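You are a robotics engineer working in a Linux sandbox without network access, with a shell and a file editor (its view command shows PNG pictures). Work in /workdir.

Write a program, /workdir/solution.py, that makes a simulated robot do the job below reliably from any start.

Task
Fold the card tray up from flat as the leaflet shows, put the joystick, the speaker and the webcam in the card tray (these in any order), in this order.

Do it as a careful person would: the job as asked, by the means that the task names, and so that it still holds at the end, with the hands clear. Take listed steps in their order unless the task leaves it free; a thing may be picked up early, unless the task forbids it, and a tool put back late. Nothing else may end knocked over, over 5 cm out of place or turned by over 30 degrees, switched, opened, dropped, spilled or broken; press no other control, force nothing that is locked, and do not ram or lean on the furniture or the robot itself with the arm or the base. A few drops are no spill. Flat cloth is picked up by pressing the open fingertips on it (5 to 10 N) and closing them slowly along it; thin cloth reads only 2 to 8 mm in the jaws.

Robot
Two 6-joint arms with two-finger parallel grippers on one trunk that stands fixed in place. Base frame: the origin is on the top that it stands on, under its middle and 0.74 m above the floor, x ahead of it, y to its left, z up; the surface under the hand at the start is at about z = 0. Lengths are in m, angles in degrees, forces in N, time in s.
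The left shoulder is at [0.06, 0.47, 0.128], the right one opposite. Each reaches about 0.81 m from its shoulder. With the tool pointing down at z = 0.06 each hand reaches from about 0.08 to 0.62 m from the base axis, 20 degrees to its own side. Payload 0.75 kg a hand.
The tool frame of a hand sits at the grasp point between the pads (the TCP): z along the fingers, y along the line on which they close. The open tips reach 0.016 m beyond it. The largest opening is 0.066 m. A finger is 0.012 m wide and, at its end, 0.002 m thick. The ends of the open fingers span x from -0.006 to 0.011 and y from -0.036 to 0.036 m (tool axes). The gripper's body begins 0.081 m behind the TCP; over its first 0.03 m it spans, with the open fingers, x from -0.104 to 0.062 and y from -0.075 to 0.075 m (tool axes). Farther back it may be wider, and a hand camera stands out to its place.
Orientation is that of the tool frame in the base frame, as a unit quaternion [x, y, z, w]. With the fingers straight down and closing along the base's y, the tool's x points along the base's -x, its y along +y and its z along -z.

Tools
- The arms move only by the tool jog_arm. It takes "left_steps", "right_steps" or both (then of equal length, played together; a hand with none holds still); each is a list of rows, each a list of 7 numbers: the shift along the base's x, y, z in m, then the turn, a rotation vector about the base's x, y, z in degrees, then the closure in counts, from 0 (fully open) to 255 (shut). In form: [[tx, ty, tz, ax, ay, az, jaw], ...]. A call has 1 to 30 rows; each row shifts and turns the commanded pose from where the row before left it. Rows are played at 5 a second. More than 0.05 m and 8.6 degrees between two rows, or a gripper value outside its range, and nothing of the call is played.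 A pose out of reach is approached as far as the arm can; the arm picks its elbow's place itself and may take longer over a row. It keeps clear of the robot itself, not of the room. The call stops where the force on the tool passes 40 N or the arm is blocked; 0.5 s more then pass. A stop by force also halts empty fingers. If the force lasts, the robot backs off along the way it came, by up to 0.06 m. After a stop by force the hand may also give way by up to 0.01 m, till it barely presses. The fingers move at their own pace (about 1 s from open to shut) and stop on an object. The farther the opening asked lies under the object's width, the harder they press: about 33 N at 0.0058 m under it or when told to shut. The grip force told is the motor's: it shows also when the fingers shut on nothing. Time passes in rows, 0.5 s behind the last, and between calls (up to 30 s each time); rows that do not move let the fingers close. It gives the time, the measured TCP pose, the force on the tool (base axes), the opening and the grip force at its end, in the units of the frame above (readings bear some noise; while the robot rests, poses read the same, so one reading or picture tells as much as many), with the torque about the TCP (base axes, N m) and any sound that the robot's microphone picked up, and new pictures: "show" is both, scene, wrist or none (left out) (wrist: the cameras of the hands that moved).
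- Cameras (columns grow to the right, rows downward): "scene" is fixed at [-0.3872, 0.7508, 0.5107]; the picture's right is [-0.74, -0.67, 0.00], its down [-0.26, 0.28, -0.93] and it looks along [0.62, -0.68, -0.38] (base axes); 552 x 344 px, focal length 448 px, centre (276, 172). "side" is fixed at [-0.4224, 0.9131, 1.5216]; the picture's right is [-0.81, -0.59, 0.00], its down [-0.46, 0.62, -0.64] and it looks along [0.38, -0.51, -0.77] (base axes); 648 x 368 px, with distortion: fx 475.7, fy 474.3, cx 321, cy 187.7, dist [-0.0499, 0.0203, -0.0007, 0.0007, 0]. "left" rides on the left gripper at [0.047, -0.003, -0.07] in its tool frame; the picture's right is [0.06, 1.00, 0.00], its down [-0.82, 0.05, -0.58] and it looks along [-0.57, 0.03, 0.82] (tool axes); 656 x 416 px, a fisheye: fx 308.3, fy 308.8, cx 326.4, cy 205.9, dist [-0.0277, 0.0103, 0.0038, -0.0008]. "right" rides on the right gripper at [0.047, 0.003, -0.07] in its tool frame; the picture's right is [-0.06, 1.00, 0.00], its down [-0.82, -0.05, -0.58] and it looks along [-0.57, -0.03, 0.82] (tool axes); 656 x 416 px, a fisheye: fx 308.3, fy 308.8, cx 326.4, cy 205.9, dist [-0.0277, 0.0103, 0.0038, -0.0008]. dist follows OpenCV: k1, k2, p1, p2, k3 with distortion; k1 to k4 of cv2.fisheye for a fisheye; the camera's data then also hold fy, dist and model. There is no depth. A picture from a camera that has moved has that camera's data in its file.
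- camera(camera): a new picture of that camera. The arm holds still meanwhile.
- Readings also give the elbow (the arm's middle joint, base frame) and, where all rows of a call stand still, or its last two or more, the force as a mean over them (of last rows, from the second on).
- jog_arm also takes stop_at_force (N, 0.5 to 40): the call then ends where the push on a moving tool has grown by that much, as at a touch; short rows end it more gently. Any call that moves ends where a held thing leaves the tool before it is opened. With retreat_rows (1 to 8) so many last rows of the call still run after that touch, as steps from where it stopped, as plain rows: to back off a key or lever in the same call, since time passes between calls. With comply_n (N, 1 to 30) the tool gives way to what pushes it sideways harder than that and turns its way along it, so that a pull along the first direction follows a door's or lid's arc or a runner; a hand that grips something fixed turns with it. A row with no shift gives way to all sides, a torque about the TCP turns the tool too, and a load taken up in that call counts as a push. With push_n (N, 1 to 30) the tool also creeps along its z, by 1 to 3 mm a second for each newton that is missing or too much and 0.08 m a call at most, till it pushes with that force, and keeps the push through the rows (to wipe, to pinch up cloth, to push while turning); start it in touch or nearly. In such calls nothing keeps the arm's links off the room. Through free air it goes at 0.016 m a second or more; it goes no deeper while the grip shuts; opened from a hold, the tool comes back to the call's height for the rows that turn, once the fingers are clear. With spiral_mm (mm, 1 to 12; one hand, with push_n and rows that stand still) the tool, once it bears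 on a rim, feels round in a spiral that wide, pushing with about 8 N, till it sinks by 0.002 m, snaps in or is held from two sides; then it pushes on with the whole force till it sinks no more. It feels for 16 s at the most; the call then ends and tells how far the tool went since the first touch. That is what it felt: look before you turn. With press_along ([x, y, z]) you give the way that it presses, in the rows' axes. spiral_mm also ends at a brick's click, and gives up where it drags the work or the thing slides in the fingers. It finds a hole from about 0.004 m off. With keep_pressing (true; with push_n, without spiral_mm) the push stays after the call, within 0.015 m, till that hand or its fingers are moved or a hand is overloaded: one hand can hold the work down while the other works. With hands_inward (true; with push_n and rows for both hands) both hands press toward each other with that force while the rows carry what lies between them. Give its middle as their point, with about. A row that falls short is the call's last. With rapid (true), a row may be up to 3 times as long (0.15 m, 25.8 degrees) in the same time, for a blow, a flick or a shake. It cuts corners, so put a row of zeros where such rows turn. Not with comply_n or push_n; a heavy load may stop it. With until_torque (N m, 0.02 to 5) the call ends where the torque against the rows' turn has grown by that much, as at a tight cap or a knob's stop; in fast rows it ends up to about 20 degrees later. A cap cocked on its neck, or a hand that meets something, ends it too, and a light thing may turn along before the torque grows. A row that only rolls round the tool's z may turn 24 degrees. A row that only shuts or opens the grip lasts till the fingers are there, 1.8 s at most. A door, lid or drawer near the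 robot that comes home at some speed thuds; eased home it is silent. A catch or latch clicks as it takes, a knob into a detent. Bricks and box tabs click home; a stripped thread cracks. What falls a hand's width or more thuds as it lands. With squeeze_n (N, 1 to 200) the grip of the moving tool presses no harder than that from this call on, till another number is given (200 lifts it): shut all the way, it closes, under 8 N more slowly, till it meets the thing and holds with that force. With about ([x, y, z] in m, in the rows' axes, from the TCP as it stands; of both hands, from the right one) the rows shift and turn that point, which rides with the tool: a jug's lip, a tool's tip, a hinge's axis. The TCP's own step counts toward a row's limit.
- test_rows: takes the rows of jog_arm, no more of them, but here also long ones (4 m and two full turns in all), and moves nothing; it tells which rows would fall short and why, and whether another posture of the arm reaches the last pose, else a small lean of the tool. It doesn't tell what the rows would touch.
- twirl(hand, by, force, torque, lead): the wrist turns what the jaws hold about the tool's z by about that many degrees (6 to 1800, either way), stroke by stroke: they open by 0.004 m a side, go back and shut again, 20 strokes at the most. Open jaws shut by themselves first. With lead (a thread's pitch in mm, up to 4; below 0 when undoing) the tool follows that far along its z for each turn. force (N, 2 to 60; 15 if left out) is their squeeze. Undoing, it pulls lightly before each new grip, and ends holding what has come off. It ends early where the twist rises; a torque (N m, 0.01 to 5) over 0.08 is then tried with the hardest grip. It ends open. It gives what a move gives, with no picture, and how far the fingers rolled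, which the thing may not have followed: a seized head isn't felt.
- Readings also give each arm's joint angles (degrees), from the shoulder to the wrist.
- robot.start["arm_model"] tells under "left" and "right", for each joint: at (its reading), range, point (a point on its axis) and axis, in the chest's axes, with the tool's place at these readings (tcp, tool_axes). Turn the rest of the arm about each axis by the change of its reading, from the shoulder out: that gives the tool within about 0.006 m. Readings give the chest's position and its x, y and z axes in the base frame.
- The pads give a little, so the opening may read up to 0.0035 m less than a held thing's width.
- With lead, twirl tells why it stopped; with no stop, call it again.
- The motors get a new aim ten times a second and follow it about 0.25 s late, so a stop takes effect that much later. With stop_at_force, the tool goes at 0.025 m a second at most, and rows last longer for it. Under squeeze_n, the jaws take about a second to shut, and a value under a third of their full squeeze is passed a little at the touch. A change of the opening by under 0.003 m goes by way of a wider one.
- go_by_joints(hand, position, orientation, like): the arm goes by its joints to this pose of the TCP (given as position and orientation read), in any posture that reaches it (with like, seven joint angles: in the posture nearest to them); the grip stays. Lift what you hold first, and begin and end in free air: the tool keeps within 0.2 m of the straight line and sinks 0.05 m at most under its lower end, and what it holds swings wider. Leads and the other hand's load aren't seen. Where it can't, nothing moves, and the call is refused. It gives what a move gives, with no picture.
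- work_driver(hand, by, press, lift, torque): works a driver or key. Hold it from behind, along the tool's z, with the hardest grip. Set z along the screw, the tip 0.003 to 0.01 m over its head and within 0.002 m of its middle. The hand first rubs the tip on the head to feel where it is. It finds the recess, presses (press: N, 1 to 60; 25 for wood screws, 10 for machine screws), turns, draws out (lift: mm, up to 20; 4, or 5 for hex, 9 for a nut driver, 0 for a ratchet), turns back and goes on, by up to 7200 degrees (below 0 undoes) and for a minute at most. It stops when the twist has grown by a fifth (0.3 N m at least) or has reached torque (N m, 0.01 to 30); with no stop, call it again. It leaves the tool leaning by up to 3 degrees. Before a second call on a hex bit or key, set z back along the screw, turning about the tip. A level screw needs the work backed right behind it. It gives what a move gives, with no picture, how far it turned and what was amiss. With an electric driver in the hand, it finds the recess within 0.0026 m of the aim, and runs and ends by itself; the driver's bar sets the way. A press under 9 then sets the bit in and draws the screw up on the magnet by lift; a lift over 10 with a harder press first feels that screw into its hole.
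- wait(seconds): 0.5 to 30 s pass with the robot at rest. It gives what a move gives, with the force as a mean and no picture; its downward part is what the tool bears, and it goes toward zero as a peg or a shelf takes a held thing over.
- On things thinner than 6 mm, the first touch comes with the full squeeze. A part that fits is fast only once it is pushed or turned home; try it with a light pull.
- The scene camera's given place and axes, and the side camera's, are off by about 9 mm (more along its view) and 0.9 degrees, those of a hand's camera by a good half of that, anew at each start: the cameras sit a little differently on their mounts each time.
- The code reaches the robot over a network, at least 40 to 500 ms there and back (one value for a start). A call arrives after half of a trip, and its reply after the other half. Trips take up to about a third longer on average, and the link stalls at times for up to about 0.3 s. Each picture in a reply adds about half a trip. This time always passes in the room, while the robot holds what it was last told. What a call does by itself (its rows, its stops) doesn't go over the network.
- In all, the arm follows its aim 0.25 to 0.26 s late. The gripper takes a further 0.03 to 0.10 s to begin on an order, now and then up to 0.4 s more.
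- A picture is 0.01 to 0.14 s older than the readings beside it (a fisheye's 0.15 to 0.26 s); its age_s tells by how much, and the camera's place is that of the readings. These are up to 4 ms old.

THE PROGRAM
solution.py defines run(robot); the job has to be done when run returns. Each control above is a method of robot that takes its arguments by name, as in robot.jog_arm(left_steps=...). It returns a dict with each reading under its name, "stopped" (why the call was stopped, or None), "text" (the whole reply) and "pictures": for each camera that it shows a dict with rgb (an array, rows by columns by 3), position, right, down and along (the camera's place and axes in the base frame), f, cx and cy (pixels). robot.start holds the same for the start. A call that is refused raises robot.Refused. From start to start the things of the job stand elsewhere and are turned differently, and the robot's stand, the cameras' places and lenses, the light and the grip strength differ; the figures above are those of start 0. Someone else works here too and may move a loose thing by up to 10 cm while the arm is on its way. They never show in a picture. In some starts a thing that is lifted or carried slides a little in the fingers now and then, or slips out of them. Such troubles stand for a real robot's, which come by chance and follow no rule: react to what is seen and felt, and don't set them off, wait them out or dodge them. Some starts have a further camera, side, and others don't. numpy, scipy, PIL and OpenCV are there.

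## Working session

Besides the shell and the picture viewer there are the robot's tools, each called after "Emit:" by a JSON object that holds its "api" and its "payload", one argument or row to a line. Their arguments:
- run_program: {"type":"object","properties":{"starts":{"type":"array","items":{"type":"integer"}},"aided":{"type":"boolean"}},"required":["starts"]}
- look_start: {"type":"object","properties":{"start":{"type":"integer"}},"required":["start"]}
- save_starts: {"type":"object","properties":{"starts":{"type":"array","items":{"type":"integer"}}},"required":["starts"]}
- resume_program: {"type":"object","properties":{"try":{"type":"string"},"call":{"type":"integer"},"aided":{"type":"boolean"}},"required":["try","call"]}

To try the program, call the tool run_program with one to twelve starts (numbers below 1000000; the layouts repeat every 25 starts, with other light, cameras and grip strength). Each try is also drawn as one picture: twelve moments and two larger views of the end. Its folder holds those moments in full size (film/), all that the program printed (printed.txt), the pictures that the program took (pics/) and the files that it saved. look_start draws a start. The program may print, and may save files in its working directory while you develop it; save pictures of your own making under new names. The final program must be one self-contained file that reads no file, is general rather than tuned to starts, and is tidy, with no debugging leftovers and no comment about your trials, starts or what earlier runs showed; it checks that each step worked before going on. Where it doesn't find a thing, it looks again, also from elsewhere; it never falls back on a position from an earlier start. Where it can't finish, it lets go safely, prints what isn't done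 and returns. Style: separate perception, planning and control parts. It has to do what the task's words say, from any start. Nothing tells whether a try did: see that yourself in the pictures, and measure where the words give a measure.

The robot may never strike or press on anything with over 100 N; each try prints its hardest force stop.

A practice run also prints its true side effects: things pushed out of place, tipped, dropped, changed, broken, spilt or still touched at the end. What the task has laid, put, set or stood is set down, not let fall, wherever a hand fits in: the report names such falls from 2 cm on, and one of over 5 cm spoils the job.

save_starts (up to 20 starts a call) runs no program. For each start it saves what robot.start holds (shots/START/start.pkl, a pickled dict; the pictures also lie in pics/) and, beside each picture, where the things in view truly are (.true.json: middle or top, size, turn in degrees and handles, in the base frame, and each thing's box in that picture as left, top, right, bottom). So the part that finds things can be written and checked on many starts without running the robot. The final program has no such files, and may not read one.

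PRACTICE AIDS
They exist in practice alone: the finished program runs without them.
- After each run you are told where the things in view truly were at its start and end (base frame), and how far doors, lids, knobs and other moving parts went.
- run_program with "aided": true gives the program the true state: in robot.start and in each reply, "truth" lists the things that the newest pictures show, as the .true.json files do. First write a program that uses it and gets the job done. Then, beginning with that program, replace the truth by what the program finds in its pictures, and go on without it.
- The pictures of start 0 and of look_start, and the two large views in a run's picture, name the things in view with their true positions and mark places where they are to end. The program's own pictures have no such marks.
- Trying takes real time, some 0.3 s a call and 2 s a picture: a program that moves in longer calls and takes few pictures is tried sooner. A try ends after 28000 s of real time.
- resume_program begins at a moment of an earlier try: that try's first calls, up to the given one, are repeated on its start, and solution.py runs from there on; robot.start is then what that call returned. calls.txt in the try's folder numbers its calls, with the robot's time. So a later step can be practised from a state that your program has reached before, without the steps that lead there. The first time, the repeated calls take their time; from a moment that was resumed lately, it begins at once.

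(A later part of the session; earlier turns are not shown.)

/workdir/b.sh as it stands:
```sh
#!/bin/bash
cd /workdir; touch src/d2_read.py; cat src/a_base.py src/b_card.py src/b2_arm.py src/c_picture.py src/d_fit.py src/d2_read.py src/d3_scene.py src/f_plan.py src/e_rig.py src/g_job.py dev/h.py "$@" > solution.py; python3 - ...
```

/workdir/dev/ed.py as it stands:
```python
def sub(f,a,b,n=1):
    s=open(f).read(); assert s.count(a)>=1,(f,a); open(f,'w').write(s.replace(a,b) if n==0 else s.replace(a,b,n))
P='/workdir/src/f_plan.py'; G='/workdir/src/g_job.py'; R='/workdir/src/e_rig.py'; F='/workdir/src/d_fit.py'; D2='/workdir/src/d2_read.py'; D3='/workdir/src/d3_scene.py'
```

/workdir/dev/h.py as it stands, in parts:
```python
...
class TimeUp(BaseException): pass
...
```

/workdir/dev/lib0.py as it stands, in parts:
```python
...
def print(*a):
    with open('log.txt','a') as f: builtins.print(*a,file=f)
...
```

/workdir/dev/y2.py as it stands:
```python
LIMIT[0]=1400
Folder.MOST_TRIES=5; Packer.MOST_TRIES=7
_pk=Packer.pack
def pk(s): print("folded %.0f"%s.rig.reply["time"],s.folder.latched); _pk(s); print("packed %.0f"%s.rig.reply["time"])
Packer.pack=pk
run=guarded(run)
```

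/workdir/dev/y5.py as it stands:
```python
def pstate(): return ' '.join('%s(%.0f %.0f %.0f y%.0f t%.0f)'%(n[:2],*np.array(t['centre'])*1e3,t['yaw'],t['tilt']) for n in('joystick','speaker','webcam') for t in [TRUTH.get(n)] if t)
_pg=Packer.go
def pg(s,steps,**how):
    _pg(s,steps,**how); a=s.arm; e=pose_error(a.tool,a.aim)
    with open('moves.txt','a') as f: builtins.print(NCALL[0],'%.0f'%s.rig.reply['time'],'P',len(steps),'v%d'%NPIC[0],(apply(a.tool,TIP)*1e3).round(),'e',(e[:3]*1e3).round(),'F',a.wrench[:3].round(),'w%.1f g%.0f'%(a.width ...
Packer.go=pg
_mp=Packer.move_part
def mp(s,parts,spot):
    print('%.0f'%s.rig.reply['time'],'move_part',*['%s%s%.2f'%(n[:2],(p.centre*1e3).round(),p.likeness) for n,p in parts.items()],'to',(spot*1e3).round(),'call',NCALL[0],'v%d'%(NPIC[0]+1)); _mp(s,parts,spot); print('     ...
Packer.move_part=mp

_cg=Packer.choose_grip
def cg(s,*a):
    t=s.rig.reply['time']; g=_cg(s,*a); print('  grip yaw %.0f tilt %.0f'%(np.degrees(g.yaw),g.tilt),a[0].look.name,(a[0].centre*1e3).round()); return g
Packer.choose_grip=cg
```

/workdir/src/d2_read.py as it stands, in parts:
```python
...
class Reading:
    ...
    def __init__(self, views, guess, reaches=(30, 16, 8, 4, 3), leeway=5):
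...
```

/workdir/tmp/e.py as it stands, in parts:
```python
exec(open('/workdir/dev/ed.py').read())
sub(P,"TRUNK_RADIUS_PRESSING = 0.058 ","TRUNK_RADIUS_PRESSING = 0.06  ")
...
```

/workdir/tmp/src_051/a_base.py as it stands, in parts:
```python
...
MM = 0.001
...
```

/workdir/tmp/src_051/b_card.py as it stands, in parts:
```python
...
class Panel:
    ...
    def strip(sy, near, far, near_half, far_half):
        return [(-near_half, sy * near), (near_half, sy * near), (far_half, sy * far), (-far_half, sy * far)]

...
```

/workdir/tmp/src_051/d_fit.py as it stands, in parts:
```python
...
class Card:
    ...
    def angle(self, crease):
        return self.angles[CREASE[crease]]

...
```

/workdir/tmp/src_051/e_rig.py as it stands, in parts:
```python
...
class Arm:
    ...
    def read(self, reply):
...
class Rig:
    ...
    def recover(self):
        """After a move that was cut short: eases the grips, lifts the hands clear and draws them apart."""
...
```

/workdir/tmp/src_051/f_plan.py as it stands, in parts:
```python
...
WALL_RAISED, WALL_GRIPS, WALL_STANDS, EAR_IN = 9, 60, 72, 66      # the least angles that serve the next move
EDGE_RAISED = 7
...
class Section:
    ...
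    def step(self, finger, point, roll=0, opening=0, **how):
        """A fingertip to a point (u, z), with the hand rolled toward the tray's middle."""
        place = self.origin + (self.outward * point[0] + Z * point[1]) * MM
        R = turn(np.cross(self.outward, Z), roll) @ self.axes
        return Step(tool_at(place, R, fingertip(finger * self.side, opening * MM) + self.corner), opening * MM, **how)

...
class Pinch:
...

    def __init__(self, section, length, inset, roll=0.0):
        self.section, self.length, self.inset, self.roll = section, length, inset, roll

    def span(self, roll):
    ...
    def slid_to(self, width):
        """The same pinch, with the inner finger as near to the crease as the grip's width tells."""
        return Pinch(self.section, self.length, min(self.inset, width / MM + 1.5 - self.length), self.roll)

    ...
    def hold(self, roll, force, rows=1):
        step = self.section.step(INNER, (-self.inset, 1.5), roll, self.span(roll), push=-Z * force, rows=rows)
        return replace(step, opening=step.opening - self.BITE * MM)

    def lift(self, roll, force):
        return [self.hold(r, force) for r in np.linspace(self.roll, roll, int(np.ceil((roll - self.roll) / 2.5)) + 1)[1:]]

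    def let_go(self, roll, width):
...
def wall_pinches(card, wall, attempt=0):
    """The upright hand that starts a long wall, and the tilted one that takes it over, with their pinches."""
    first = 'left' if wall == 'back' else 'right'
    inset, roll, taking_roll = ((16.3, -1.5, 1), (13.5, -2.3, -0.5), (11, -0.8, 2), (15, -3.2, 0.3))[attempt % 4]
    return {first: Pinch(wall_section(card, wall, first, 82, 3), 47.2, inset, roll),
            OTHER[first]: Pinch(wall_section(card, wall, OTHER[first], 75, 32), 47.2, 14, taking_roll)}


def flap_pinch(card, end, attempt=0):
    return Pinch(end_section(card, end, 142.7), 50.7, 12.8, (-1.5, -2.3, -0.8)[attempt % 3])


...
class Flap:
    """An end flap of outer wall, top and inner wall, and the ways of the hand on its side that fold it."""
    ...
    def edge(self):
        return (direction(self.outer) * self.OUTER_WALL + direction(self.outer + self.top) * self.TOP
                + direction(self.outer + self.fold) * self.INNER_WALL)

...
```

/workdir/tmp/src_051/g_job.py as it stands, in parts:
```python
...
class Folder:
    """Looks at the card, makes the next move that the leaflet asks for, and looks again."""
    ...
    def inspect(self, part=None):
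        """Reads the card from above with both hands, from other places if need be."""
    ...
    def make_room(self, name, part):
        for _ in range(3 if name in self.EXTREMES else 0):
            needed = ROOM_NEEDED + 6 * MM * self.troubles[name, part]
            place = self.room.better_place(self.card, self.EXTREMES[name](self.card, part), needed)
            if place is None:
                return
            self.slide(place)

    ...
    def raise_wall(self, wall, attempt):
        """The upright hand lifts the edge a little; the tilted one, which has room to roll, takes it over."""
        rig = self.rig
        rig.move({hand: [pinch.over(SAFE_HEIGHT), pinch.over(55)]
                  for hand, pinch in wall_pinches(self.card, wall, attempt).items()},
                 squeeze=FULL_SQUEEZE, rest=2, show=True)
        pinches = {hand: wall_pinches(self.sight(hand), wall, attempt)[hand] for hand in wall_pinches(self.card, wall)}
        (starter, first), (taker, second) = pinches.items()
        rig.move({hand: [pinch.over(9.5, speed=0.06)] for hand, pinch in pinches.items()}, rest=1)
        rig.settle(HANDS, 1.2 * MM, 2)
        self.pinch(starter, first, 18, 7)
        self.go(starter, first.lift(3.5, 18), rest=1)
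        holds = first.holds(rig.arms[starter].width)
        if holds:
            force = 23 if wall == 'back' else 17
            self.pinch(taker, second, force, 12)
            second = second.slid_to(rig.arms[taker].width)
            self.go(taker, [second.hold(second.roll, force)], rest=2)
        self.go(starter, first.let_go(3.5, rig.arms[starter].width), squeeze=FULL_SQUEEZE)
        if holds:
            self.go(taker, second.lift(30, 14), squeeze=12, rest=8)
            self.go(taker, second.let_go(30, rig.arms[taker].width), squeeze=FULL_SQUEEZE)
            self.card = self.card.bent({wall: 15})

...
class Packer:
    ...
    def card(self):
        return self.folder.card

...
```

```bash
cd /workdir && cat > tmp/w1.py <<'E'
import glob,re,sys
for d in sorted(sum((glob.glob('/workdir/runs/'+a+'*') for a in sys.argv[1:]),[])):
    L=open(d+'/log.txt').read().split('\n'); M=[l for l in open(d+'/moves.txt')]
    ev=[(i,l) for i,l in enumerate(L) if ' call ' in l]
    for (i,l),(j,l2) in zip(ev,ev[1:]+[(0,' call 999')]):
        if 'raise_wall' not in l: continue
        a,b=(int(re.search(r'call (\d+)',x).group(1)) for x in (l,l2)); w=l.split()[2]
        res=re.search(r' %s[=~](-?\d+)'%w[0],next(x for x in L[i:] if x.startswith('    ->')))
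        rows=[m for m in M if a<int(m.split()[0])<=b]
        def f(m):
            e,F=(re.sub(r'[ .]+',',',x.strip()).strip(',') for x in re.findall(r'\[([^]]*)\]',m)[:2]); return 'e%s F%s %s'%(e,F,re.search(r'w[\d.]+ g\d+',m).group(0))
        print(d.split('start')[1],w[0],l.split()[3],'=>%2s'%(res.group(1) if res else 0),'|',f(rows[0]).split(' w')[0],'|',f(rows[1]),'|',f(rows[2]).split(' ',2)[2],'|',*[re.search(r'w[\d.]+',m).group(0) for m in rows[4:8:3]])
E
python3 tmp/w1.py 048 051
```

```text
107 b 0 => 0 | e-2,1,-2 F2,-1,18 | e-1,2,-2 F6,-6,10 w65.8 g6 | w58.4 g0 | w58.3 w46.5
107 b 1 =>18 | e2,3,-1 F-1,1,19 | e3,3,-1 F6,-4,8 w58.4 g6 | w58.0 g6 | w61.1 w51.9
107 f 0 =>20 | e-1,0,0 F1,-7,18 | e-3,0,0 F-1,-1,20 w63.7 g5 | w62.0 g6 | w60.9 w53.5
119 b 0 =>15 | e-0,1,-0 F-0,2,20 | e1,1,-0 F3,-6,10 w63.6 g8 | w63.6 g8 | w59.9 w50.8
119 f 0 =>18 | e0,-0,1 F-0,5,22 | e0,-0,1 F-3,-8,20 w63.5 g9 | w63.6 g8 | w61.5 w51.2
122 b 0 => 5 | e-0,1,-0 F-1,-3,22 | e1,1,-0 F5,-6,12 w62.9 g8 | w63.0 g8 | w61.3 w48.6
122 b 1 =>21 | e0,-0,0 F0,-0,21 | e4,0,-0 F5,-4,11 w57.0 g6 | w56.8 g5 | w63.8 w50.7
122 f 0 =>21 | e-1,0,2 F2,6,22 | e-4,1,1 F-3,-8,18 w60.4 g8 | w59.7 g7 | w61.2 w56.9
124 b 0 =>15 | e1,1,1 F1,-2,23 | e1,1,1 F4,-4,13 w61.8 g8 | w61.9 g8 | w63.0 w51.4
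124 f 0 => 0 | e-2,-2,0 F-0,3,20 | e-4,-2,0 F-1,7,21 w62.8 g5 | w53.8 g0 |
124 f 1 => 0 | e1,0,1 F-0,8,21 | e-3,0,0 F-1,6,19 w62.5 g5 | w51.5 g0 |
124 f 2 =>17 | e0,-0,-0 F-1,-8,19 | e0,-0,-1 F-2,-11,17 w58.2 g8 | w58.1 g8 | w59.9 w52.6
102 b 0 => 0 | e-0,1,-1 F2,-1,20 | e0,1,-1 F4,-4,11 w62.8 g7 | w62.9 g6 | w62.6 w48.5
102 b 1 =>13 | e0,-0,-0 F2,-2,20 | e2,1,-0 F7,-6,10 w58.7 g8 | w58.5 g8 | w60.2 w48.2
102 f 0 =>21 | e-2,-2,0 F3,6,21 | e-3,-1,0 F-3,-7,17 w61.1 g6 | w61.1 g6 | w62.2 w54.2
106 b 0 =>14 | e-1,0,0 F-0,-2,20 | e1,0,0 F5,-5,10 w64.3 g4 | w64.1 g7 | w62.3 w51.4
106 f 0 => 0 | e-0,-1,1 F-0,3,22 | e-2,-1,1 F-3,-9,19 w64.7 g5 | w54.3 g0 |
106 f 1 => 0 | e-0,-2,2 F1,1,20 | e-6,-1,1 F-3,-10,20 w59.2 g4 | w53.6 g0 |
106 f 2 =>18 | e0,-0,1 F-1,4,22 | e-1,-1,1 F-3,-9,18 w59.0 g5 | w58.5 g5 | w58.2 w52.6
108 b 0 => 0 | e-0,1,-0 F-0,-3,20 | e2,0,-0 F5,-5,8 w62.9 g7 | w54.3 g0 |
108 b 1 => 0 | e-0,1,1 F-2,-2,22 | e3,2,0 F7,-6,9 w53.9 g5 | w53.6 g4 |
108 b 2 =>13 | e-1,0,-0 F2,-3,20 | e-0,1,-0 F6,-6,8 w58.6 g6 | w58.2 g6 | w59.3 w50.7
108 f 0 =>20 | e1,-0,0 F2,7,21 | e0,-0,0 F-2,-8,18 w64.4 g5 | w64.2 g5 | w64.6 w55.3
110 b 0 => 0 | e0,1,-0 F5,-5,24 | e1,1,-0 F4,-6,11 w63.0 g7 | w56.6 g0 |
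110 b 1 => 0 | e1,2,1 F-3,2,18 | e4,3,0 F6,-7,9 w52.6 g2 | w52.7 g2 |
110 b 2 => 0 | e-0,1,-0 F3,-4,18 | e-0,1,-1 F4,-7,8 w58.6 g6 | w53.4 g0 | w51.7 w42.5
110 b 3 => 0 | e-0,0,2 F-1,-2,22 | e5,0,1 F5,-5,8 w53.9 g2 | w52.5 g0 |
110 b 4 => 4 | e1,1,-0 F-2,-1,21 | e3,1,-0 F8,-7,10 w61.9 g5 | w61.8 g5 | w60.2 w47.9
113 b 0 => 0 | e1,1,-1 F3,-4,15 | e1,1,-0 F5,-5,10 w61.7 g7 | w54.3 g0 |
113 b 1 => 5 | e1,0,-0 F-3,0,25 | e3,1,0 F7,-7,10 w58.3 g7 | w58.5 g6 | w62.0 w47.8
113 b 2 =>17 | e-1,-1,-1 F4,-3,23 | e-1,-1,-0 F5,-5,12 w58.2 g4 | w57.9 g7 | w56.1 w48.1
113 f 0 =>19 | e-2,-0,-0 F1,-2,18 | e-0,-1,-0 F-0,7,21 w61.3 g6 | w61.2 g7 | w59.4 w52.6
117 b 0 => 0 | e0,2,-2 F-1,1,17 | e-0,2,-2 F3,-2,7 w62.2 g5 | w55.2 g1 |
117 b 1 => 9 | e0,1,-2 F-1,-1,20 | e2,2,-2 F6,-4,9 w59.6 g9 | w58.8 g8 | w60.9 w48.8
117 f 0 =>20 | e-3,-2,-2 F-1,-5,16 | e-2,-2,-2 F-1,-4,17 w61.1 g8 | w61.3 g9 | w60.6 w51.8
```

```bash
cd /workdir && sed "s/^        print(d.split.*/        if len(rows)>7 and rows[3].split()[2]!=rows[0].split()[2]: print(d.split('start')[1],w[0],l.split()[3],'=>%2s'%(res.group(1) if res else 0),'|',f(rows[3]).split()[1],'|',f(rows[5]),'|',f(rows[7]))/" tmp/w1.py > tmp/w2.py; python3 tmp/w2.py 048 051 | sort -k2,2 -s
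```

```text
107 b 0 => 0 | F2,6,21 | e0,-6,-1 F-0,-3,19 w57.1 g11 | e-2,-4,-2 F0,-5,15 w46.5 g0
107 b 1 =>18 | F2,3,19 | e-1,-2,-0 F8,13,12 w61.0 g11 | e3,-5,-1 F1,-4,17 w51.9 g4
119 b 0 =>15 | F-1,2,22 | e0,-2,0 F5,12,12 w59.6 g10 | e4,-3,-0 F3,-1,16 w50.8 g3
122 b 0 => 5 | F-0,5,18 | e-1,-2,0 F4,9,12 w60.8 g10 | e2,-4,-1 F0,-4,13 w48.6 g0
122 b 1 =>21 | F0,5,19 | e-1,-2,-0 F5,13,12 w63.7 g10 | e3,-5,-1 F1,-3,18 w50.7 g3
124 b 0 =>15 | F2,5,18 | e-2,-0,-0 F6,14,12 w62.8 g10 | e2,-3,-2 F1,-2,16 w51.4 g3
102 b 0 => 0 | F1,3,21 | e-2,-3,-0 F6,11,11 w62.6 g10 | e-1,-5,-2 F0,-3,12 w48.5 g0
102 b 1 =>13 | F0,5,18 | e-1,-2,-1 F6,10,13 w60.2 g10 | e3,-3,-2 F0,-3,15 w48.2 g0
106 b 0 =>14 | F2,2,19 | e-1,-2,-0 F4,6,12 w61.8 g11 | e3,-3,-1 F1,-1,18 w51.4 g5
108 b 2 =>13 | F2,7,19 | e-0,-3,1 F2,5,14 w59.0 g10 | e4,-4,-0 F0,-4,16 w50.7 g1
110 b 2 => 0 | F2,5,14 | e-13,-1,-0 F-8,-8,24 w44.8 g2 | e-7,0,-1 F-3,-2,13 w42.5 g0
110 b 4 => 4 | F3,5,18 | e1,-1,0 F4,3,13 w60.1 g9 | e2,-2,-1 F3,1,13 w47.9 g0
113 b 1 => 5 | F4,10,23 | e1,-2,0 F6,14,11 w62.0 g10 | e2,-5,-1 F2,-4,14 w47.8 g0
113 b 2 =>17 | F1,8,18 | e1,-5,0 F-3,-3,20 w54.6 g11 | e5,-4,-1 F-1,-2,14 w48.1 g2
117 b 1 => 9 | F4,12,20 | e-1,-4,-2 F5,12,12 w60.5 g10 | e4,-4,-2 F-0,-4,16 w48.8 g0
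107 f 0 =>20 | F1,-4,14 | e-1,1,0 F-3,6,12 w60.9 g12 | e-1,1,-0 F-8,-1,18 w53.5 g6
119 f 0 =>18 | F2,-2,12 | e1,0,0 F-4,12,18 w61.5 g10 | e-1,1,-1 F-7,0,14 w51.2 g7
122 f 0 =>21 | F0,0,14 | e-2,0,0 F-0,15,16 w61.2 g10 | e0,-0,1 F-5,7,28 w56.9 g9
124 f 2 =>17 | F1,-4,12 | e-1,0,1 F-0,8,14 w59.9 g12 | e-2,-1,1 F-6,-1,17 w52.6 g8
102 f 0 =>21 | F-1,2,14 | e-1,0,-0 F-9,11,19 w62.2 g10 | e-2,-0,-0 F-8,4,18 w54.2 g8
106 f 2 =>18 | F-2,-1,18 | e-0,0,-0 F3,-5,11 w58.2 g10 | e-1,1,0 F-8,0,19 w52.6 g7
108 f 0 =>20 | F-1,4,15 | e2,2,0 F-6,13,19 w64.6 g10 | e1,1,1 F-4,1,17 w55.3 g8
113 f 0 =>19 | F-2,4,16 | e-0,0,1 F-0,8,13 w59.4 g12 | e-1,0,-0 F-6,1,14 w52.6 g5
117 f 0 =>20 | F0,6,17 | e-0,1,-0 F-4,7,13 w60.6 g10 | e-1,-0,-2 F-8,4,15 w51.8 g8
```

```bash
cd /workdir && python3 - <<'E'
exec(open('/workdir/dev/ed.py').read())
sub(P,'''        return replace(step, opening=step.opening - self.BITE * MM)

    def lift(self, roll, force):
        return [self.hold(r, force) for r in np.linspace(self.roll, roll, int(np.ceil((roll - self.roll) / 2.5)) + 1)[1:]]
''','''        return replace(step, opening=step.opening - (self.BITE + self.creep * roll) * MM)

    def lift(self, roll, force):
        """Slowly while the outer finger bears on the table, so that it closes on the edge before it leaves it."""
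        slow = np.arange(self.roll, max(self.roll, 1) + 0.01, 0.25)
        fast = np.linspace(slow[-1], roll, int(np.ceil((roll - slow[-1]) / 2.5)) + 1)
        return [self.hold(r, force) for r in (*slow[1:], *fast[1:])]
''')
sub(P,'''    def __init__(self, section, length, inset, roll=0.0):
        self.section, self.length, self.inset, self.roll = section, length, inset, roll
''','''    def __init__(self, section, length, inset, roll, creep=0.0):
        self.section, self.length, self.inset, self.roll = section, length, inset, roll
        self.creep = creep      # how far the inner finger slides toward the crease for each degree of roll
''')
sub(P,"min(self.inset, width / MM + 1.5 - self.length), self.roll)","min(self.inset, width / MM + 1.5 - self.length), self.roll, self.creep)")
sub(P,"((16.3, -1.5, 1), (13.5, -2.3, -0.5), (11, -0.8, 2), (15, -3.2, 0.3))","((15, -1.1, 1), (12, -0.5, 0), (15, -1.8, 2), (13, 0.1, 0.5))")
sub(P,"47.2, 14, taking_roll)}","47.2, 14, taking_roll, 0.1 * (wall == 'back'))}")
sub(P,"(-1.5, -2.3, -0.8)[attempt % 3]","(-1.1, -0.5, -1.8)[attempt % 3]")
sub(G,"second.lift(30, 14)","second.lift(30, force - 3)")
E
cat > dev/y8.py <<'E'
def fold(s):
    s.inspect()
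    for name,part in (('raise_wall','back'),('raise_flap','right'),('raise_flap','left'),('raise_wall','front')):
        for k in range(4):
            try:
                s.make_room(name,part); getattr(s,name)(part,k)
            except Failure as t: print('trouble:',t); s.rig.recover()
            s.inspect(part)
            if (s.card.angle(part)>WALL_RAISED if name=='raise_wall' else Flap(s.card,part).edge[1]>EDGE_RAISED): break
    raise TimeUp()
Folder.fold=fold
E
./b.sh dev/y1.py dev/y5.py dev/y8.py dev/y2.py
```

```text
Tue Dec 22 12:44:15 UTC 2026
```

Emit:
{"api": "run_program", "payload": {
  "starts": [110,108,113,106,124,122],
  "aided": true
}}

```text
start 110: the program ran to its end; ended at 307 s after 127 calls; force stops 0; side effects: none; picture: runs/052_start110/film.png
truly, at the start (base frame, m): card tray middle [0.143, 0.034, 0.001], turned -90.0 degrees; joystick middle [0.042, -0.25, 0.02], turned -110.0 degrees; card tray inside top [0.147, 0.034, 0.002], turned -90.0 degrees; speaker middle [0.102, -0.273, 0.014], turned -110.0 degrees; webcam middle [0.166, -0.296, 0.018], turned -110.0 degrees; purple plug middle [0.536, 0.501, 0.007], turned 90.0 degrees; purple plug middle [0.536, 0.559, 0.007], turned 90.0 degrees; yellow plug middle [0.538, 0.617, 0.007], turned 90.0 degrees; yellow plug middle [0.538, 0.675, 0.007], turned 90.0 degrees; purple lead middle [0.648, 0.53, 0.003]; kit parts tray middle [0.098, -0.271, 0.006], turned -110.0 degrees; white plug middle [0.536, 0.733, 0.007], turned 90.0 degrees; yellow lead middle [0.648, 0.646, 0.003]; wiring chart middle [0.286, 0.82, 0.133], turned 90.0 degrees; folding leaflet middle [0.376, 0.095, 0.133], turned -80.0 degrees; card tray right inner wall middle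 [0.142, -0.137, 0.001], turned to 0.0 degrees (shut 90.0, open 0.0)
truly, at the end (base frame, m): card tray middle [0.159, 0.18, 0.001], turned -82.0 degrees; joystick middle [0.042, -0.25, 0.02], turned -110.0 degrees; card tray inside top [0.163, 0.181, 0.002], turned -82.0 degrees; speaker middle [0.102, -0.273, 0.014], turned -110.0 degrees; webcam middle [0.166, -0.296, 0.018], turned -110.0 degrees; card tray right inner wall middle [0.182, 0.013, 0.009], turned to 19.7 degrees (shut 90.0, open 0.0); card tray right wall top middle [0.179, 0.036, 0.001], turned to 0.1 degrees (shut 90.0, open 0.0); card tray right outer wall middle [0.175, 0.062, 0.001], turned to 0.3 degrees (shut 90.0, open 0.0); card tray right back ear middle [0.262, 0.071, 0.008], turned to -0.1 degrees (shut 90.0, open 0.0); card tray right front ear middle [0.089, 0.047, 0.001], turned to 0.2 degrees (shut 90.0, open 0.0); card tray left front ear middle [0.055, 0.29, 0.001], turned to 0.3 degrees (shut 90.0, open 0.0); card tray left outer wall middle [0.143, 0.299, 0.001], turned to 0.1 degrees (shut 90.0, open 0.0); card tray front wall middle [0.07, 0.168, 0.001], turned to 0.1 degrees (shut 90.0, open 0.0); card tray left wall top middle [0.14, 0.324, 0.001], turned to 0.6 degrees (shut 90.0, open 0.0); card tray left inner wall middle [0.136, 0.348, 0.008], turned to 17.5 degrees (shut 90.0, open 0.0); folding leaflet middle [0.38, 0.095, 0.133], turned -81.0 degrees
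truly, parts that move: card tray right inner wall turns from 90 (shut) to 0 (open) degrees: 0 at the start, 0 to 46.6 on the way, 19.7 at the end; card tray left inner wall turns from 90 (shut) to 0 (open) degrees: 0 at the start, 0 to 42.3 on the way, 17.5 at the end; card tray left wall top turns from 90 (shut) to 0 (open) degrees: 0 at the start, 0 to 4.1 on the way, 0.6 at the end; card tray left outer wall turns from 90 (shut) to 0 (open) degrees: 0 at the start, -0.2 to 0.4 on the way, 0.1 at the end; card tray left back ear turns from 90 (shut) to 0 (open) degrees: 0 at the start, 0 to 1.2 on the way, 0.8 at the end; card tray left front ear turns from 90 (shut) to 0 (open) degrees: 0 at the start, 0 to 0.3 on the way, 0.3 at the end; card tray right wall top turns from 90 (shut) to 0 (open) degrees: 0 at the start, -0.1 to 3 on the way, 0.1 at the end; card tray right outer wall turns from 90 (shut) to 0 (open) degrees: 0 at the start, -0.2 to 0.4 on the way, 0.3 at the end

start 108: the program ran to its end; ended at 161 s after 59 calls; force stops 0; side effects: none; picture: runs/052_start108/film.png
truly, at the start (base frame, m): card tray middle [0.175, 0.101, 0.001], turned -92.0 degrees; joystick middle [0.219, -0.289, 0.02], turned 17.0 degrees; card tray inside top [0.179, 0.101, 0.002], turned -92.0 degrees; speaker middle [0.2, -0.228, 0.014], turned 17.0 degrees; webcam middle [0.18, -0.163, 0.018], turned 17.0 degrees; folding leaflet middle [0.415, 0.02, 0.133], turned -89.0 degrees; card tray right back ear middle [0.259, -0.024, 0.001], turned to 0.0 degrees (shut 90.0, open 0.0); card tray back wall middle [0.265, 0.099, 0.001], turned to 0.0 degrees (shut 90.0, open 0.0); card tray right outer wall middle [0.171, -0.018, 0.001],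 turned to 0.0 degrees (shut 90.0, open 0.0); card tray right wall top middle [0.171, -0.044, 0.001], turned to 0.0 degrees (shut 90.0, open 0.0); card tray right inner wall middle [0.17, -0.069, 0.001], turned to 0.0 degrees (shut 90.0, open 0.0); kit parts tray middle [0.201, -0.232, 0.006], turned 17.0 degrees; card tray right front ear middle [0.083, -0.018, 0.001], turned to 0.0 degrees (shut 90.0, open 0.0); card tray left back ear middle [0.267, 0.221, 0.001], turned to 0.0 degrees (shut 90.0, open 0.0); card tray front wall middle [0.086, 0.104, 0.001], turned to 0.0 degrees (shut 90.0, open 0.0); card tray left outer wall middle [0.179, 0.221, 0.001], turned to 0.0 degrees (shut 90.0, open 0.0)
truly, at the end (base frame, m): card tray middle [0.204, 0.156, 0.001], turned -91.0 degrees; joystick middle [0.219, -0.289, 0.02], turned 17.0 degrees; card tray inside top [0.208, 0.156, 0.002], turned -91.0 degrees; speaker middle [0.2, -0.228, 0.014], turned 17.0 degrees; webcam middle [0.18, -0.163, 0.018], turned 17.0 degrees; card tray left inner wall middle [0.207, 0.325, 0.009], turned to 18.0 degrees (shut 90.0, open 0.0); card tray right inner wall middle [0.2, -0.013, 0.009], turned to 17.7 degrees (shut 90.0, open 0.0); card tray left wall top middle [0.207, 0.301, 0.001], turned to 0.8 degrees (shut 90.0, open 0.0); card tray right wall top middle [0.201, 0.011, 0.001], turned to 0.4 degrees (shut 90.0, open 0.0); card tray left outer wall middle [0.206, 0.275, 0.001], turned to 0.1 degrees (shut 90.0, open 0.0); card tray right outer wall middle [0.201, 0.037, 0.001], turned to 0.2 degrees (shut 90.0, open 0.0); card tray left front ear middle [0.119, 0.28, 0.008], turned to 0.2 degrees (shut 90.0, open 0.0); card tray right front ear middle [0.114, 0.035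, 0.008], turned to 0.2 degrees (shut 90.0, open 0.0); card tray left back ear middle [0.294, 0.277, 0.006], turned to -0.2 degrees (shut 90.0, open 0.0); card tray right back ear middle [0.289, 0.032, 0.006], turned to -0.2 degrees (shut 90.0, open 0.0); folding leaflet middle [0.415, 0.02, 0.133], turned -89.0 degrees
truly, parts that move: card tray right back ear turns from 90 (shut) to 0 (open) degrees: 0 at the start, -0.2 to 0 on the way, -0.2 at the end; card tray back wall turns from 90 (shut) to 0 (open) degrees: 0 at the start, 0 to 35.9 on the way, 14.1 at the end; card tray right outer wall turns from 90 (shut) to 0 (open) degrees: 0 at the start, -0.2 to 0.2 on the way, 0.2 at the end; card tray right wall top turns from 90 (shut) to 0 (open) degrees: 0 at the start, 0 to 5.9 on the way, 0.4 at the end; card tray right inner wall turns from 90 (shut) to 0 (open) degrees: 0 at the start, 0 to 42.7 on the way, 17.7 at the end; card tray right front ear turns from 90 (shut) to 0 (open) degrees: 0 at the start, 0 to 0.3 on the way, 0.2 at the end; card tray left back ear turns from 90 (shut) to 0 (open) degrees: 0 at the start, -0.2 to 0 on the way, -0.2 at the end; card tray front wall turns from 90 (shut) to 0 (open) degrees: 0 at the start, 0 to 42.1 on the way, 18.7 at the end

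start 113: the program ran to its end; ended at 249 s after 93 calls; force stops 0; side effects: none; picture: runs/052_start113/film.png
truly, at the start (base frame, m): card tray middle [0.154, 0.087, 0.001], turned -89.0 degrees; joystick middle [0.205, -0.248, 0.02], turned -83.0 degrees; card tray inside top [0.158, 0.087, 0.002], turned -89.0 degrees; speaker middle [0.269, -0.239, 0.014], turned -83.0 degrees; webcam middle [0.336, -0.231, 0.018], turned -83.0 degrees; folding leaflet middle [0.377, 0.101, 0.133], turned -88.0 degrees; card tray right back ear middle [0.244, -0.034, 0.001], turned to 0.0 degrees (shut 90.0, open 0.0); card tray back wall middle [0.244, 0.088, 0.001], turned to 0.0 degrees (shut 90.0, open 0.0); card tray right outer wall middle [0.156, -0.032, 0.001], turned to 0.0 degrees (shut 90.0, open 0.0); card tray right wall top middle [0.156, -0.058, 0.001], turned to 0.0 degrees (shut 90.0, open 0.0); card tray right inner wall middle [0.156, -0.084, 0.001], turned to 0.0 degrees (shut 90.0, open 0.0); card tray left back ear middle [0.24, 0.211, 0.001], turned to 0.0 degrees (shut 90.0, open 0.0); card tray right front ear middle [0.068, -0.037, 0.001], turned to 0.0 degrees (shut 90.0, open 0.0); card tray front wall middle [0.064, 0.086, 0.001], turned to 0.0 degrees (shut 90.0, open 0.0); card tray left outer wall middle [0.152, 0.206, 0.001], turned to 0.0 degrees (shut 90.0, open 0.0); kit parts tray middle [0.265, -0.24, 0.006], turned -83.0 degrees
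truly, at the end (base frame, m): card tray middle [0.159, 0.179, 0.001], turned -88.0 degrees; joystick middle [0.205, -0.248, 0.02], turned -83.0 degrees; card tray inside top [0.163, 0.179, 0.002], turned -88.0 degrees; speaker middle [0.269, -0.239, 0.014], turned -83.0 degrees; webcam middle [0.336, -0.231, 0.018], turned -83.0 degrees; card tray left inner wall middle [0.152, 0.348, 0.009], turned to 19.4 degrees (shut 90.0, open 0.0); card tray right inner wall middle [0.166, 0.01, 0.008], turned to 17.8 degrees (shut 90.0, open 0.0); card tray left wall top middle [0.153, 0.324, 0.001], turned to 0.6 degrees (shut 90.0, open 0.0); card tray right wall top middle [0.165, 0.034, 0.001], turned to 0.1 degrees (shut 90.0, open 0.0); card tray left outer wall middle [0.154, 0.298, 0.001], turned to 0.2 degrees (shut 90.0, open 0.0); card tray right outer wall middle [0.164, 0.06, 0.001], turned to 0.2 degrees (shut 90.0, open 0.0); card tray left front ear middle [0.067, 0.298, 0.008], turned to 0.2 degrees (shut 90.0, open 0.0); card tray left back ear middle [0.242, 0.305, 0.001], turned to 0.2 degrees (shut 90.0, open 0.0); card tray right back ear middle [0.252, 0.06, 0.001], turned to 0.3 degrees (shut 90.0, open 0.0); card tray right front ear middle [0.078, 0.053, 0.008], turned to 0.2 degrees (shut 90.0, open 0.0); folding leaflet middle [0.377, 0.101, 0.133], turned -88.0 degrees
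truly, parts that move: card tray right back ear turns from 90 (shut) to 0 (open) degrees: 0 at the start, 0 to 0.3 on the way, 0.3 at the end; card tray back wall turns from 90 (shut) to 0 (open) degrees: 0 at the start, 0 to 1 on the way, 0.3 at the end; card tray right outer wall turns from 90 (shut) to 0 (open) degrees: 0 at the start, -0.2 to 0.4 on the way, 0.2 at the end; card tray right wall top turns from 90 (shut) to 0 (open) degrees: 0 at the start, 0 to 6.4 on the way, 0.1 at the end; card tray right inner wall turns from 90 (shut) to 0 (open) degrees: 0 at the start, 0 to 42.9 on the way, 17.8 at the end; card tray left back ear turns from 90 (shut) to 0 (open) degrees: 0 at the start, 0 to 0.2 on the way, 0.2 at the end; card tray right front ear turns from 90 (shut) to 0 (open) degrees: 0 at the start, 0 to 0.4 on the way, 0.2 at the end; card tray front wall turns from 90 (shut) to 0 (open) degrees: 0 at the start, 0 to 41.3 on the way, 17.6 at the end

start 106: the program ran to its end; ended at 184 s after 64 calls; force stops 0; side effects: none; picture: runs/052_start106/film.png
truly, at the start (base frame, m): card tray middle [0.133, 0.105, 0.001], turned -91.0 degrees; joystick middle [0.131, -0.198, 0.02], turned -171.0 degrees; card tray inside top [0.137, 0.105, 0.002], turned -91.0 degrees; speaker middle [0.14, -0.261, 0.014], turned -171.0 degrees; webcam middle [0.151, -0.328, 0.018], turned -171.0 degrees; purple plug middle [0.536, 0.501, 0.007], turned 90.0 degrees; purple plug middle [0.536, 0.559, 0.007], turned 90.0 degrees; yellow plug middle [0.538, 0.617, 0.007], turned 90.0 degrees; yellow plug middle [0.538, 0.675, 0.007], turned 90.0 degrees; purple lead middle [0.648, 0.53, 0.003]; white plug middle [0.536, 0.733, 0.007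], turned 90.0 degrees; card tray left back ear middle [0.223, 0.226, 0.001], turned to 0.0 degrees (shut 90.0, open 0.0); kit parts tray middle [0.14, -0.257, 0.006], turned -171.0 degrees; yellow lead middle [0.648, 0.646, 0.003]; folding leaflet middle [0.414, 0.103, 0.133], turned -103.0 degrees; wiring chart middle [0.286, 0.82, 0.133], turned 90.0 degrees
truly, at the end (base frame, m): card tray middle [0.198, 0.162, 0.001], turned -92.0 degrees; joystick middle [0.131, -0.198, 0.02], turned -171.0 degrees; card tray inside top [0.202, 0.162, 0.002], turned -92.0 degrees; speaker middle [0.14, -0.261, 0.014], turned -171.0 degrees; webcam middle [0.151, -0.328, 0.018], turned -171.0 degrees; card tray left inner wall middle [0.204, 0.331, 0.009], turned to 18.7 degrees (shut 90.0, open 0.0); card tray right inner wall middle [0.191, -0.007, 0.008], turned to 18.0 degrees (shut 90.0, open 0.0); card tray left wall top middle [0.203, 0.307, 0.001], turned to 0.7 degrees (shut 90.0, open 0.0); card tray right wall top middle [0.192, 0.017, 0.001], turned to 0.2 degrees (shut 90.0, open 0.0); card tray left outer wall middle [0.202, 0.282, 0.001], turned to 0.3 degrees (shut 90.0, open 0.0); card tray right outer wall middle [0.193, 0.043, 0.001], turned to 0.2 degrees (shut 90.0, open 0.0); card tray left back ear middle [0.29, 0.281, 0.007], turned to -0.0 degrees (shut 90.0, open 0.0); card tray left front ear middle [0.116, 0.288, 0.008], turned to 0.2 degrees (shut 90.0, open 0.0); card tray right back ear middle [0.28, 0.037, 0.008], turned to 1.0 degrees (shut 90.0, open 0.0); card tray right front ear middle [0.106, 0.043, 0.008], turned to 0.3 degrees (shut 90.0, open 0.0); card tray back wall middle [0.286, 0.159, 0.007], turned to 15.8 degrees (shut 90.0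, open 0.0)
truly, parts that move: card tray left back ear turns from 90 (shut) to 0 (open) degrees: 0 at the start, 0 to 0 on the way, -0 at the end; card tray left wall top turns from 90 (shut) to 0 (open) degrees: 0 at the start, 0 to 3.7 on the way, 0.7 at the end; card tray left outer wall turns from 90 (shut) to 0 (open) degrees: 0 at the start, -0.2 to 0.3 on the way, 0.3 at the end; card tray left inner wall turns from 90 (shut) to 0 (open) degrees: 0 at the start, 0 to 44.1 on the way, 18.7 at the end; card tray left front ear turns from 90 (shut) to 0 (open) degrees: 0 at the start, 0 to 0.2 on the way, 0.2 at the end; card tray back wall turns from 90 (shut) to 0 (open) degrees: 0 at the start, 0 to 38.5 on the way, 15.8 at the end; card tray right inner wall turns from 90 (shut) to 0 (open) degrees: 0 at the start, 0 to 43.2 on the way, 18 at the end; card tray front wall turns from 90 (shut) to 0 (open) degrees: 0 at the start, 0 to 43 on the way, 18.5 at the end

start 124: the program ran to its end; ended at 207 s after 78 calls; force stops 1, the hardest at 44 N; side effects: none; picture: runs/052_start124/film.png
truly, at the start (base frame, m): card tray middle [0.13, 0.078, 0.001], turned -88.0 degrees; joystick middle [0.274, -0.229, 0.02], turned 109.0 degrees; card tray inside top [0.134, 0.078, 0.002], turned -88.0 degrees; speaker middle [0.213, -0.249, 0.014], turned 109.0 degrees; webcam middle [0.149, -0.271, 0.018], turned 109.0 degrees; card tray right back ear middle [0.222, -0.041, 0.001], turned to 0.0 degrees (shut 90.0, open 0.0); folding leaflet middle [0.365, 0.158, 0.133], turned -84.0 degrees; card tray back wall middle [0.22, 0.081, 0.001], turned to 0.0 degrees (shut 90.0, open 0.0); card tray right outer wall middle [0.134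, -0.041, 0.001], turned to 0.0 degrees (shut 90.0, open 0.0); card tray right wall top middle [0.135, -0.067, 0.001], turned to 0.0 degrees (shut 90.0, open 0.0); card tray right inner wall middle [0.136, -0.092, 0.001], turned to 0.0 degrees (shut 90.0, open 0.0); card tray left back ear middle [0.214, 0.203, 0.001], turned to 0.0 degrees (shut 90.0, open 0.0); card tray right front ear middle [0.046, -0.047, 0.001], turned to 0.0 degrees (shut 90.0, open 0.0); kit parts tray middle [0.217, -0.248, 0.006], turned 109.0 degrees; card tray front wall middle [0.041, 0.075, 0.001], turned to 0.0 degrees (shut 90.0, open 0.0); card tray left outer wall middle [0.126, 0.198, 0.001], turned to 0.0 degrees (shut 90.0, open 0.0)
truly, at the end (base frame, m): card tray middle [0.158, 0.179, 0.001], turned -84.0 degrees; joystick middle [0.274, -0.229, 0.02], turned 109.0 degrees; card tray inside top [0.162, 0.179, 0.002], turned -84.0 degrees; speaker middle [0.213, -0.249, 0.014], turned 109.0 degrees; webcam middle [0.149, -0.271, 0.018], turned 109.0 degrees; card tray left inner wall middle [0.142, 0.347, 0.01], turned to 20.1 degrees (shut 90.0, open 0.0); card tray right inner wall middle [0.175, 0.01, 0.009], turned to 19.1 degrees (shut 90.0, open 0.0); card tray left wall top middle [0.144, 0.324, 0.001], turned to 0.6 degrees (shut 90.0, open 0.0); card tray right wall top middle [0.173, 0.034, 0.001], turned to -0.0 degrees (shut 90.0, open 0.0); card tray left outer wall middle [0.147, 0.298, 0.001], turned to 0.2 degrees (shut 90.0, open 0.0); card tray right outer wall middle [0.17, 0.06, 0.001], turned to 0.3 degrees (shut 90.0, open 0.0); card tray left front ear middle [0.06, 0.292, 0.007], turned to 0.2 degrees (shut 90.0, open 0.0); card tray right front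 ear middle [0.084, 0.048, 0.007], turned to -0.1 degrees (shut 90.0, open 0.0); card tray right back ear middle [0.257, 0.066, 0.007], turned to -0.3 degrees (shut 90.0, open 0.0); card tray left back ear middle [0.233, 0.309, 0.007], turned to -0.0 degrees (shut 90.0, open 0.0); card tray front wall middle [0.07, 0.17, 0.007], turned to 15.3 degrees (shut 90.0, open 0.0)
truly, parts that move: card tray right back ear turns from 90 (shut) to 0 (open) degrees: 0 at the start, -0.3 to 0 on the way, -0.3 at the end; card tray back wall turns from 90 (shut) to 0 (open) degrees: 0 at the start, 0 to 36.8 on the way, 16.1 at the end; card tray right outer wall turns from 90 (shut) to 0 (open) degrees: 0 at the start, -0.2 to 0.7 on the way, 0.3 at the end; card tray right wall top turns from 90 (shut) to 0 (open) degrees: 0 at the start, 0 to 3.2 on the way, -0 at the end; card tray right inner wall turns from 90 (shut) to 0 (open) degrees: 0 at the start, -0.2 to 45.7 on the way, 19.1 at the end; card tray left back ear turns from 90 (shut) to 0 (open) degrees: 0 at the start, 0 to 0 on the way, -0 at the end; card tray right front ear turns from 90 (shut) to 0 (open) degrees: 0 at the start, -0.1 to 0.3 on the way, -0.1 at the end; card tray front wall turns from 90 (shut) to 0 (open) degrees: 0 at the start, 0 to 37.2 on the way, 15.3 at the end

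start 122: the program ran to its end; ended at 327 s after 140 calls; force stops 0; side effects: none; picture: runs/052_start122/film.png
truly, at the start (base frame, m): card tray middle [0.149, 0.066, 0.001], turned -90.0 degrees; joystick middle [0.215, -0.236, 0.02], turned -115.0 degrees; card tray inside top [0.153, 0.066, 0.002], turned -90.0 degrees; speaker middle [0.273, -0.263, 0.014], turned -115.0 degrees; webcam middle [0.335, -0.291, 0.018], turned -115.0 degrees; folding leaflet middle [0.367, 0.124, 0.133], turned -88.0 degrees; card tray back wall middle [0.238, 0.066, 0.001], turned to 0.0 degrees (shut 90.0, open 0.0); card tray right back ear middle [0.236, -0.057, 0.001], turned to 0.0 degrees (shut 90.0, open 0.0); card tray right outer wall middle [0.148, -0.053, 0.001], turned to 0.0 degrees (shut 90.0, open 0.0); card tray right wall top middle [0.148, -0.079, 0.001], turned to 0.0 degrees (shut 90.0, open 0.0); kit parts tray middle [0.27, -0.261, 0.006], turned -115.0 degrees; card tray right inner wall middle [0.148, -0.105, 0.001], turned to 0.0 degrees (shut 90.0, open 0.0); card tray left back ear middle [0.237, 0.188, 0.001], turned to 0.0 degrees (shut 90.0, open 0.0); card tray left outer wall middle [0.149, 0.186, 0.001], turned to 0.0 degrees (shut 90.0, open 0.0); card tray front wall middle [0.059, 0.066, 0.001], turned to 0.0 degrees (shut 90.0, open 0.0); card tray left wall top middle [0.149, 0.211, 0.001], turned to 0.0 degrees (shut 90.0, open 0.0)
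truly, at the end (base frame, m): card tray middle [0.156, 0.184, 0.001], turned -87.0 degrees; joystick middle [0.215, -0.236, 0.02], turned -115.0 degrees; card tray inside top [0.16, 0.185, 0.002], turned -87.0 degrees; speaker middle [0.273, -0.263, 0.014], turned -115.0 degrees; webcam middle [0.335, -0.291, 0.018], turned -115.0 degrees; card tray left inner wall middle [0.147, 0.354, 0.008], turned to 14.8 degrees (shut 90.0, open 0.0); card tray right inner wall middle [0.165, 0.015, 0.008], turned to 17.2 degrees (shut 90.0, open 0.0); card tray left wall top middle [0.148, 0.329, 0.001], turned to 0.6 degrees (shut 90.0, open 0.0); card tray right wall top middle [0.163, 0.039, 0.001], turned to -0.0 degrees (shut 90.0, open 0.0); card tray left outer wall middle [0.15, 0.304, 0.001], turned to 0.3 degrees (shut 90.0, open 0.0); card tray right outer wall middle [0.162, 0.065, 0.001], turned to 0.0 degrees (shut 90.0, open 0.0); card tray left front ear middle [0.061, 0.302, 0.001], turned to 0.3 degrees (shut 90.0, open 0.0); card tray left back ear middle [0.237, 0.311, 0.001], turned to 0.3 degrees (shut 90.0, open 0.0); card tray right front ear middle [0.074, 0.057, 0.001], turned to 0.2 degrees (shut 90.0, open 0.0); card tray right back ear middle [0.25, 0.067, 0.001], turned to 0.3 degrees (shut 90.0, open 0.0); folding leaflet middle [0.367, 0.124, 0.133], turned -88.0 degrees
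truly, parts that move: card tray back wall turns from 90 (shut) to 0 (open) degrees: 0 at the start, 0 to 7.2 on the way, 0.4 at the end; card tray right back ear turns from 90 (shut) to 0 (open) degrees: 0 at the start, 0 to 0.3 on the way, 0.3 at the end; card tray right outer wall turns from 90 (shut) to 0 (open) degrees: 0 at the start, -0.2 to 0.3 on the way, 0 at the end; card tray right wall top turns from 90 (shut) to 0 (open) degrees: 0 at the start, -0.1 to 5.8 on the way, -0 at the end; card tray right inner wall turns from 90 (shut) to 0 (open) degrees: 0 at the start, 0 to 42.4 on the way, 17.2 at the end; card tray left back ear turns from 90 (shut) to 0 (open) degrees: 0 at the start, 0 to 0.3 on the way, 0.3 at the end; card tray left outer wall turns from 90 (shut) to 0 (open) degrees: 0 at the start, -0.2 to 0.3 on the way, 0.3 at the end; card tray front wall turns from 90 (shut) to 0 (open) degrees: 0 at the start, 0 to 8.8 on the way, 0.3 at the end
```

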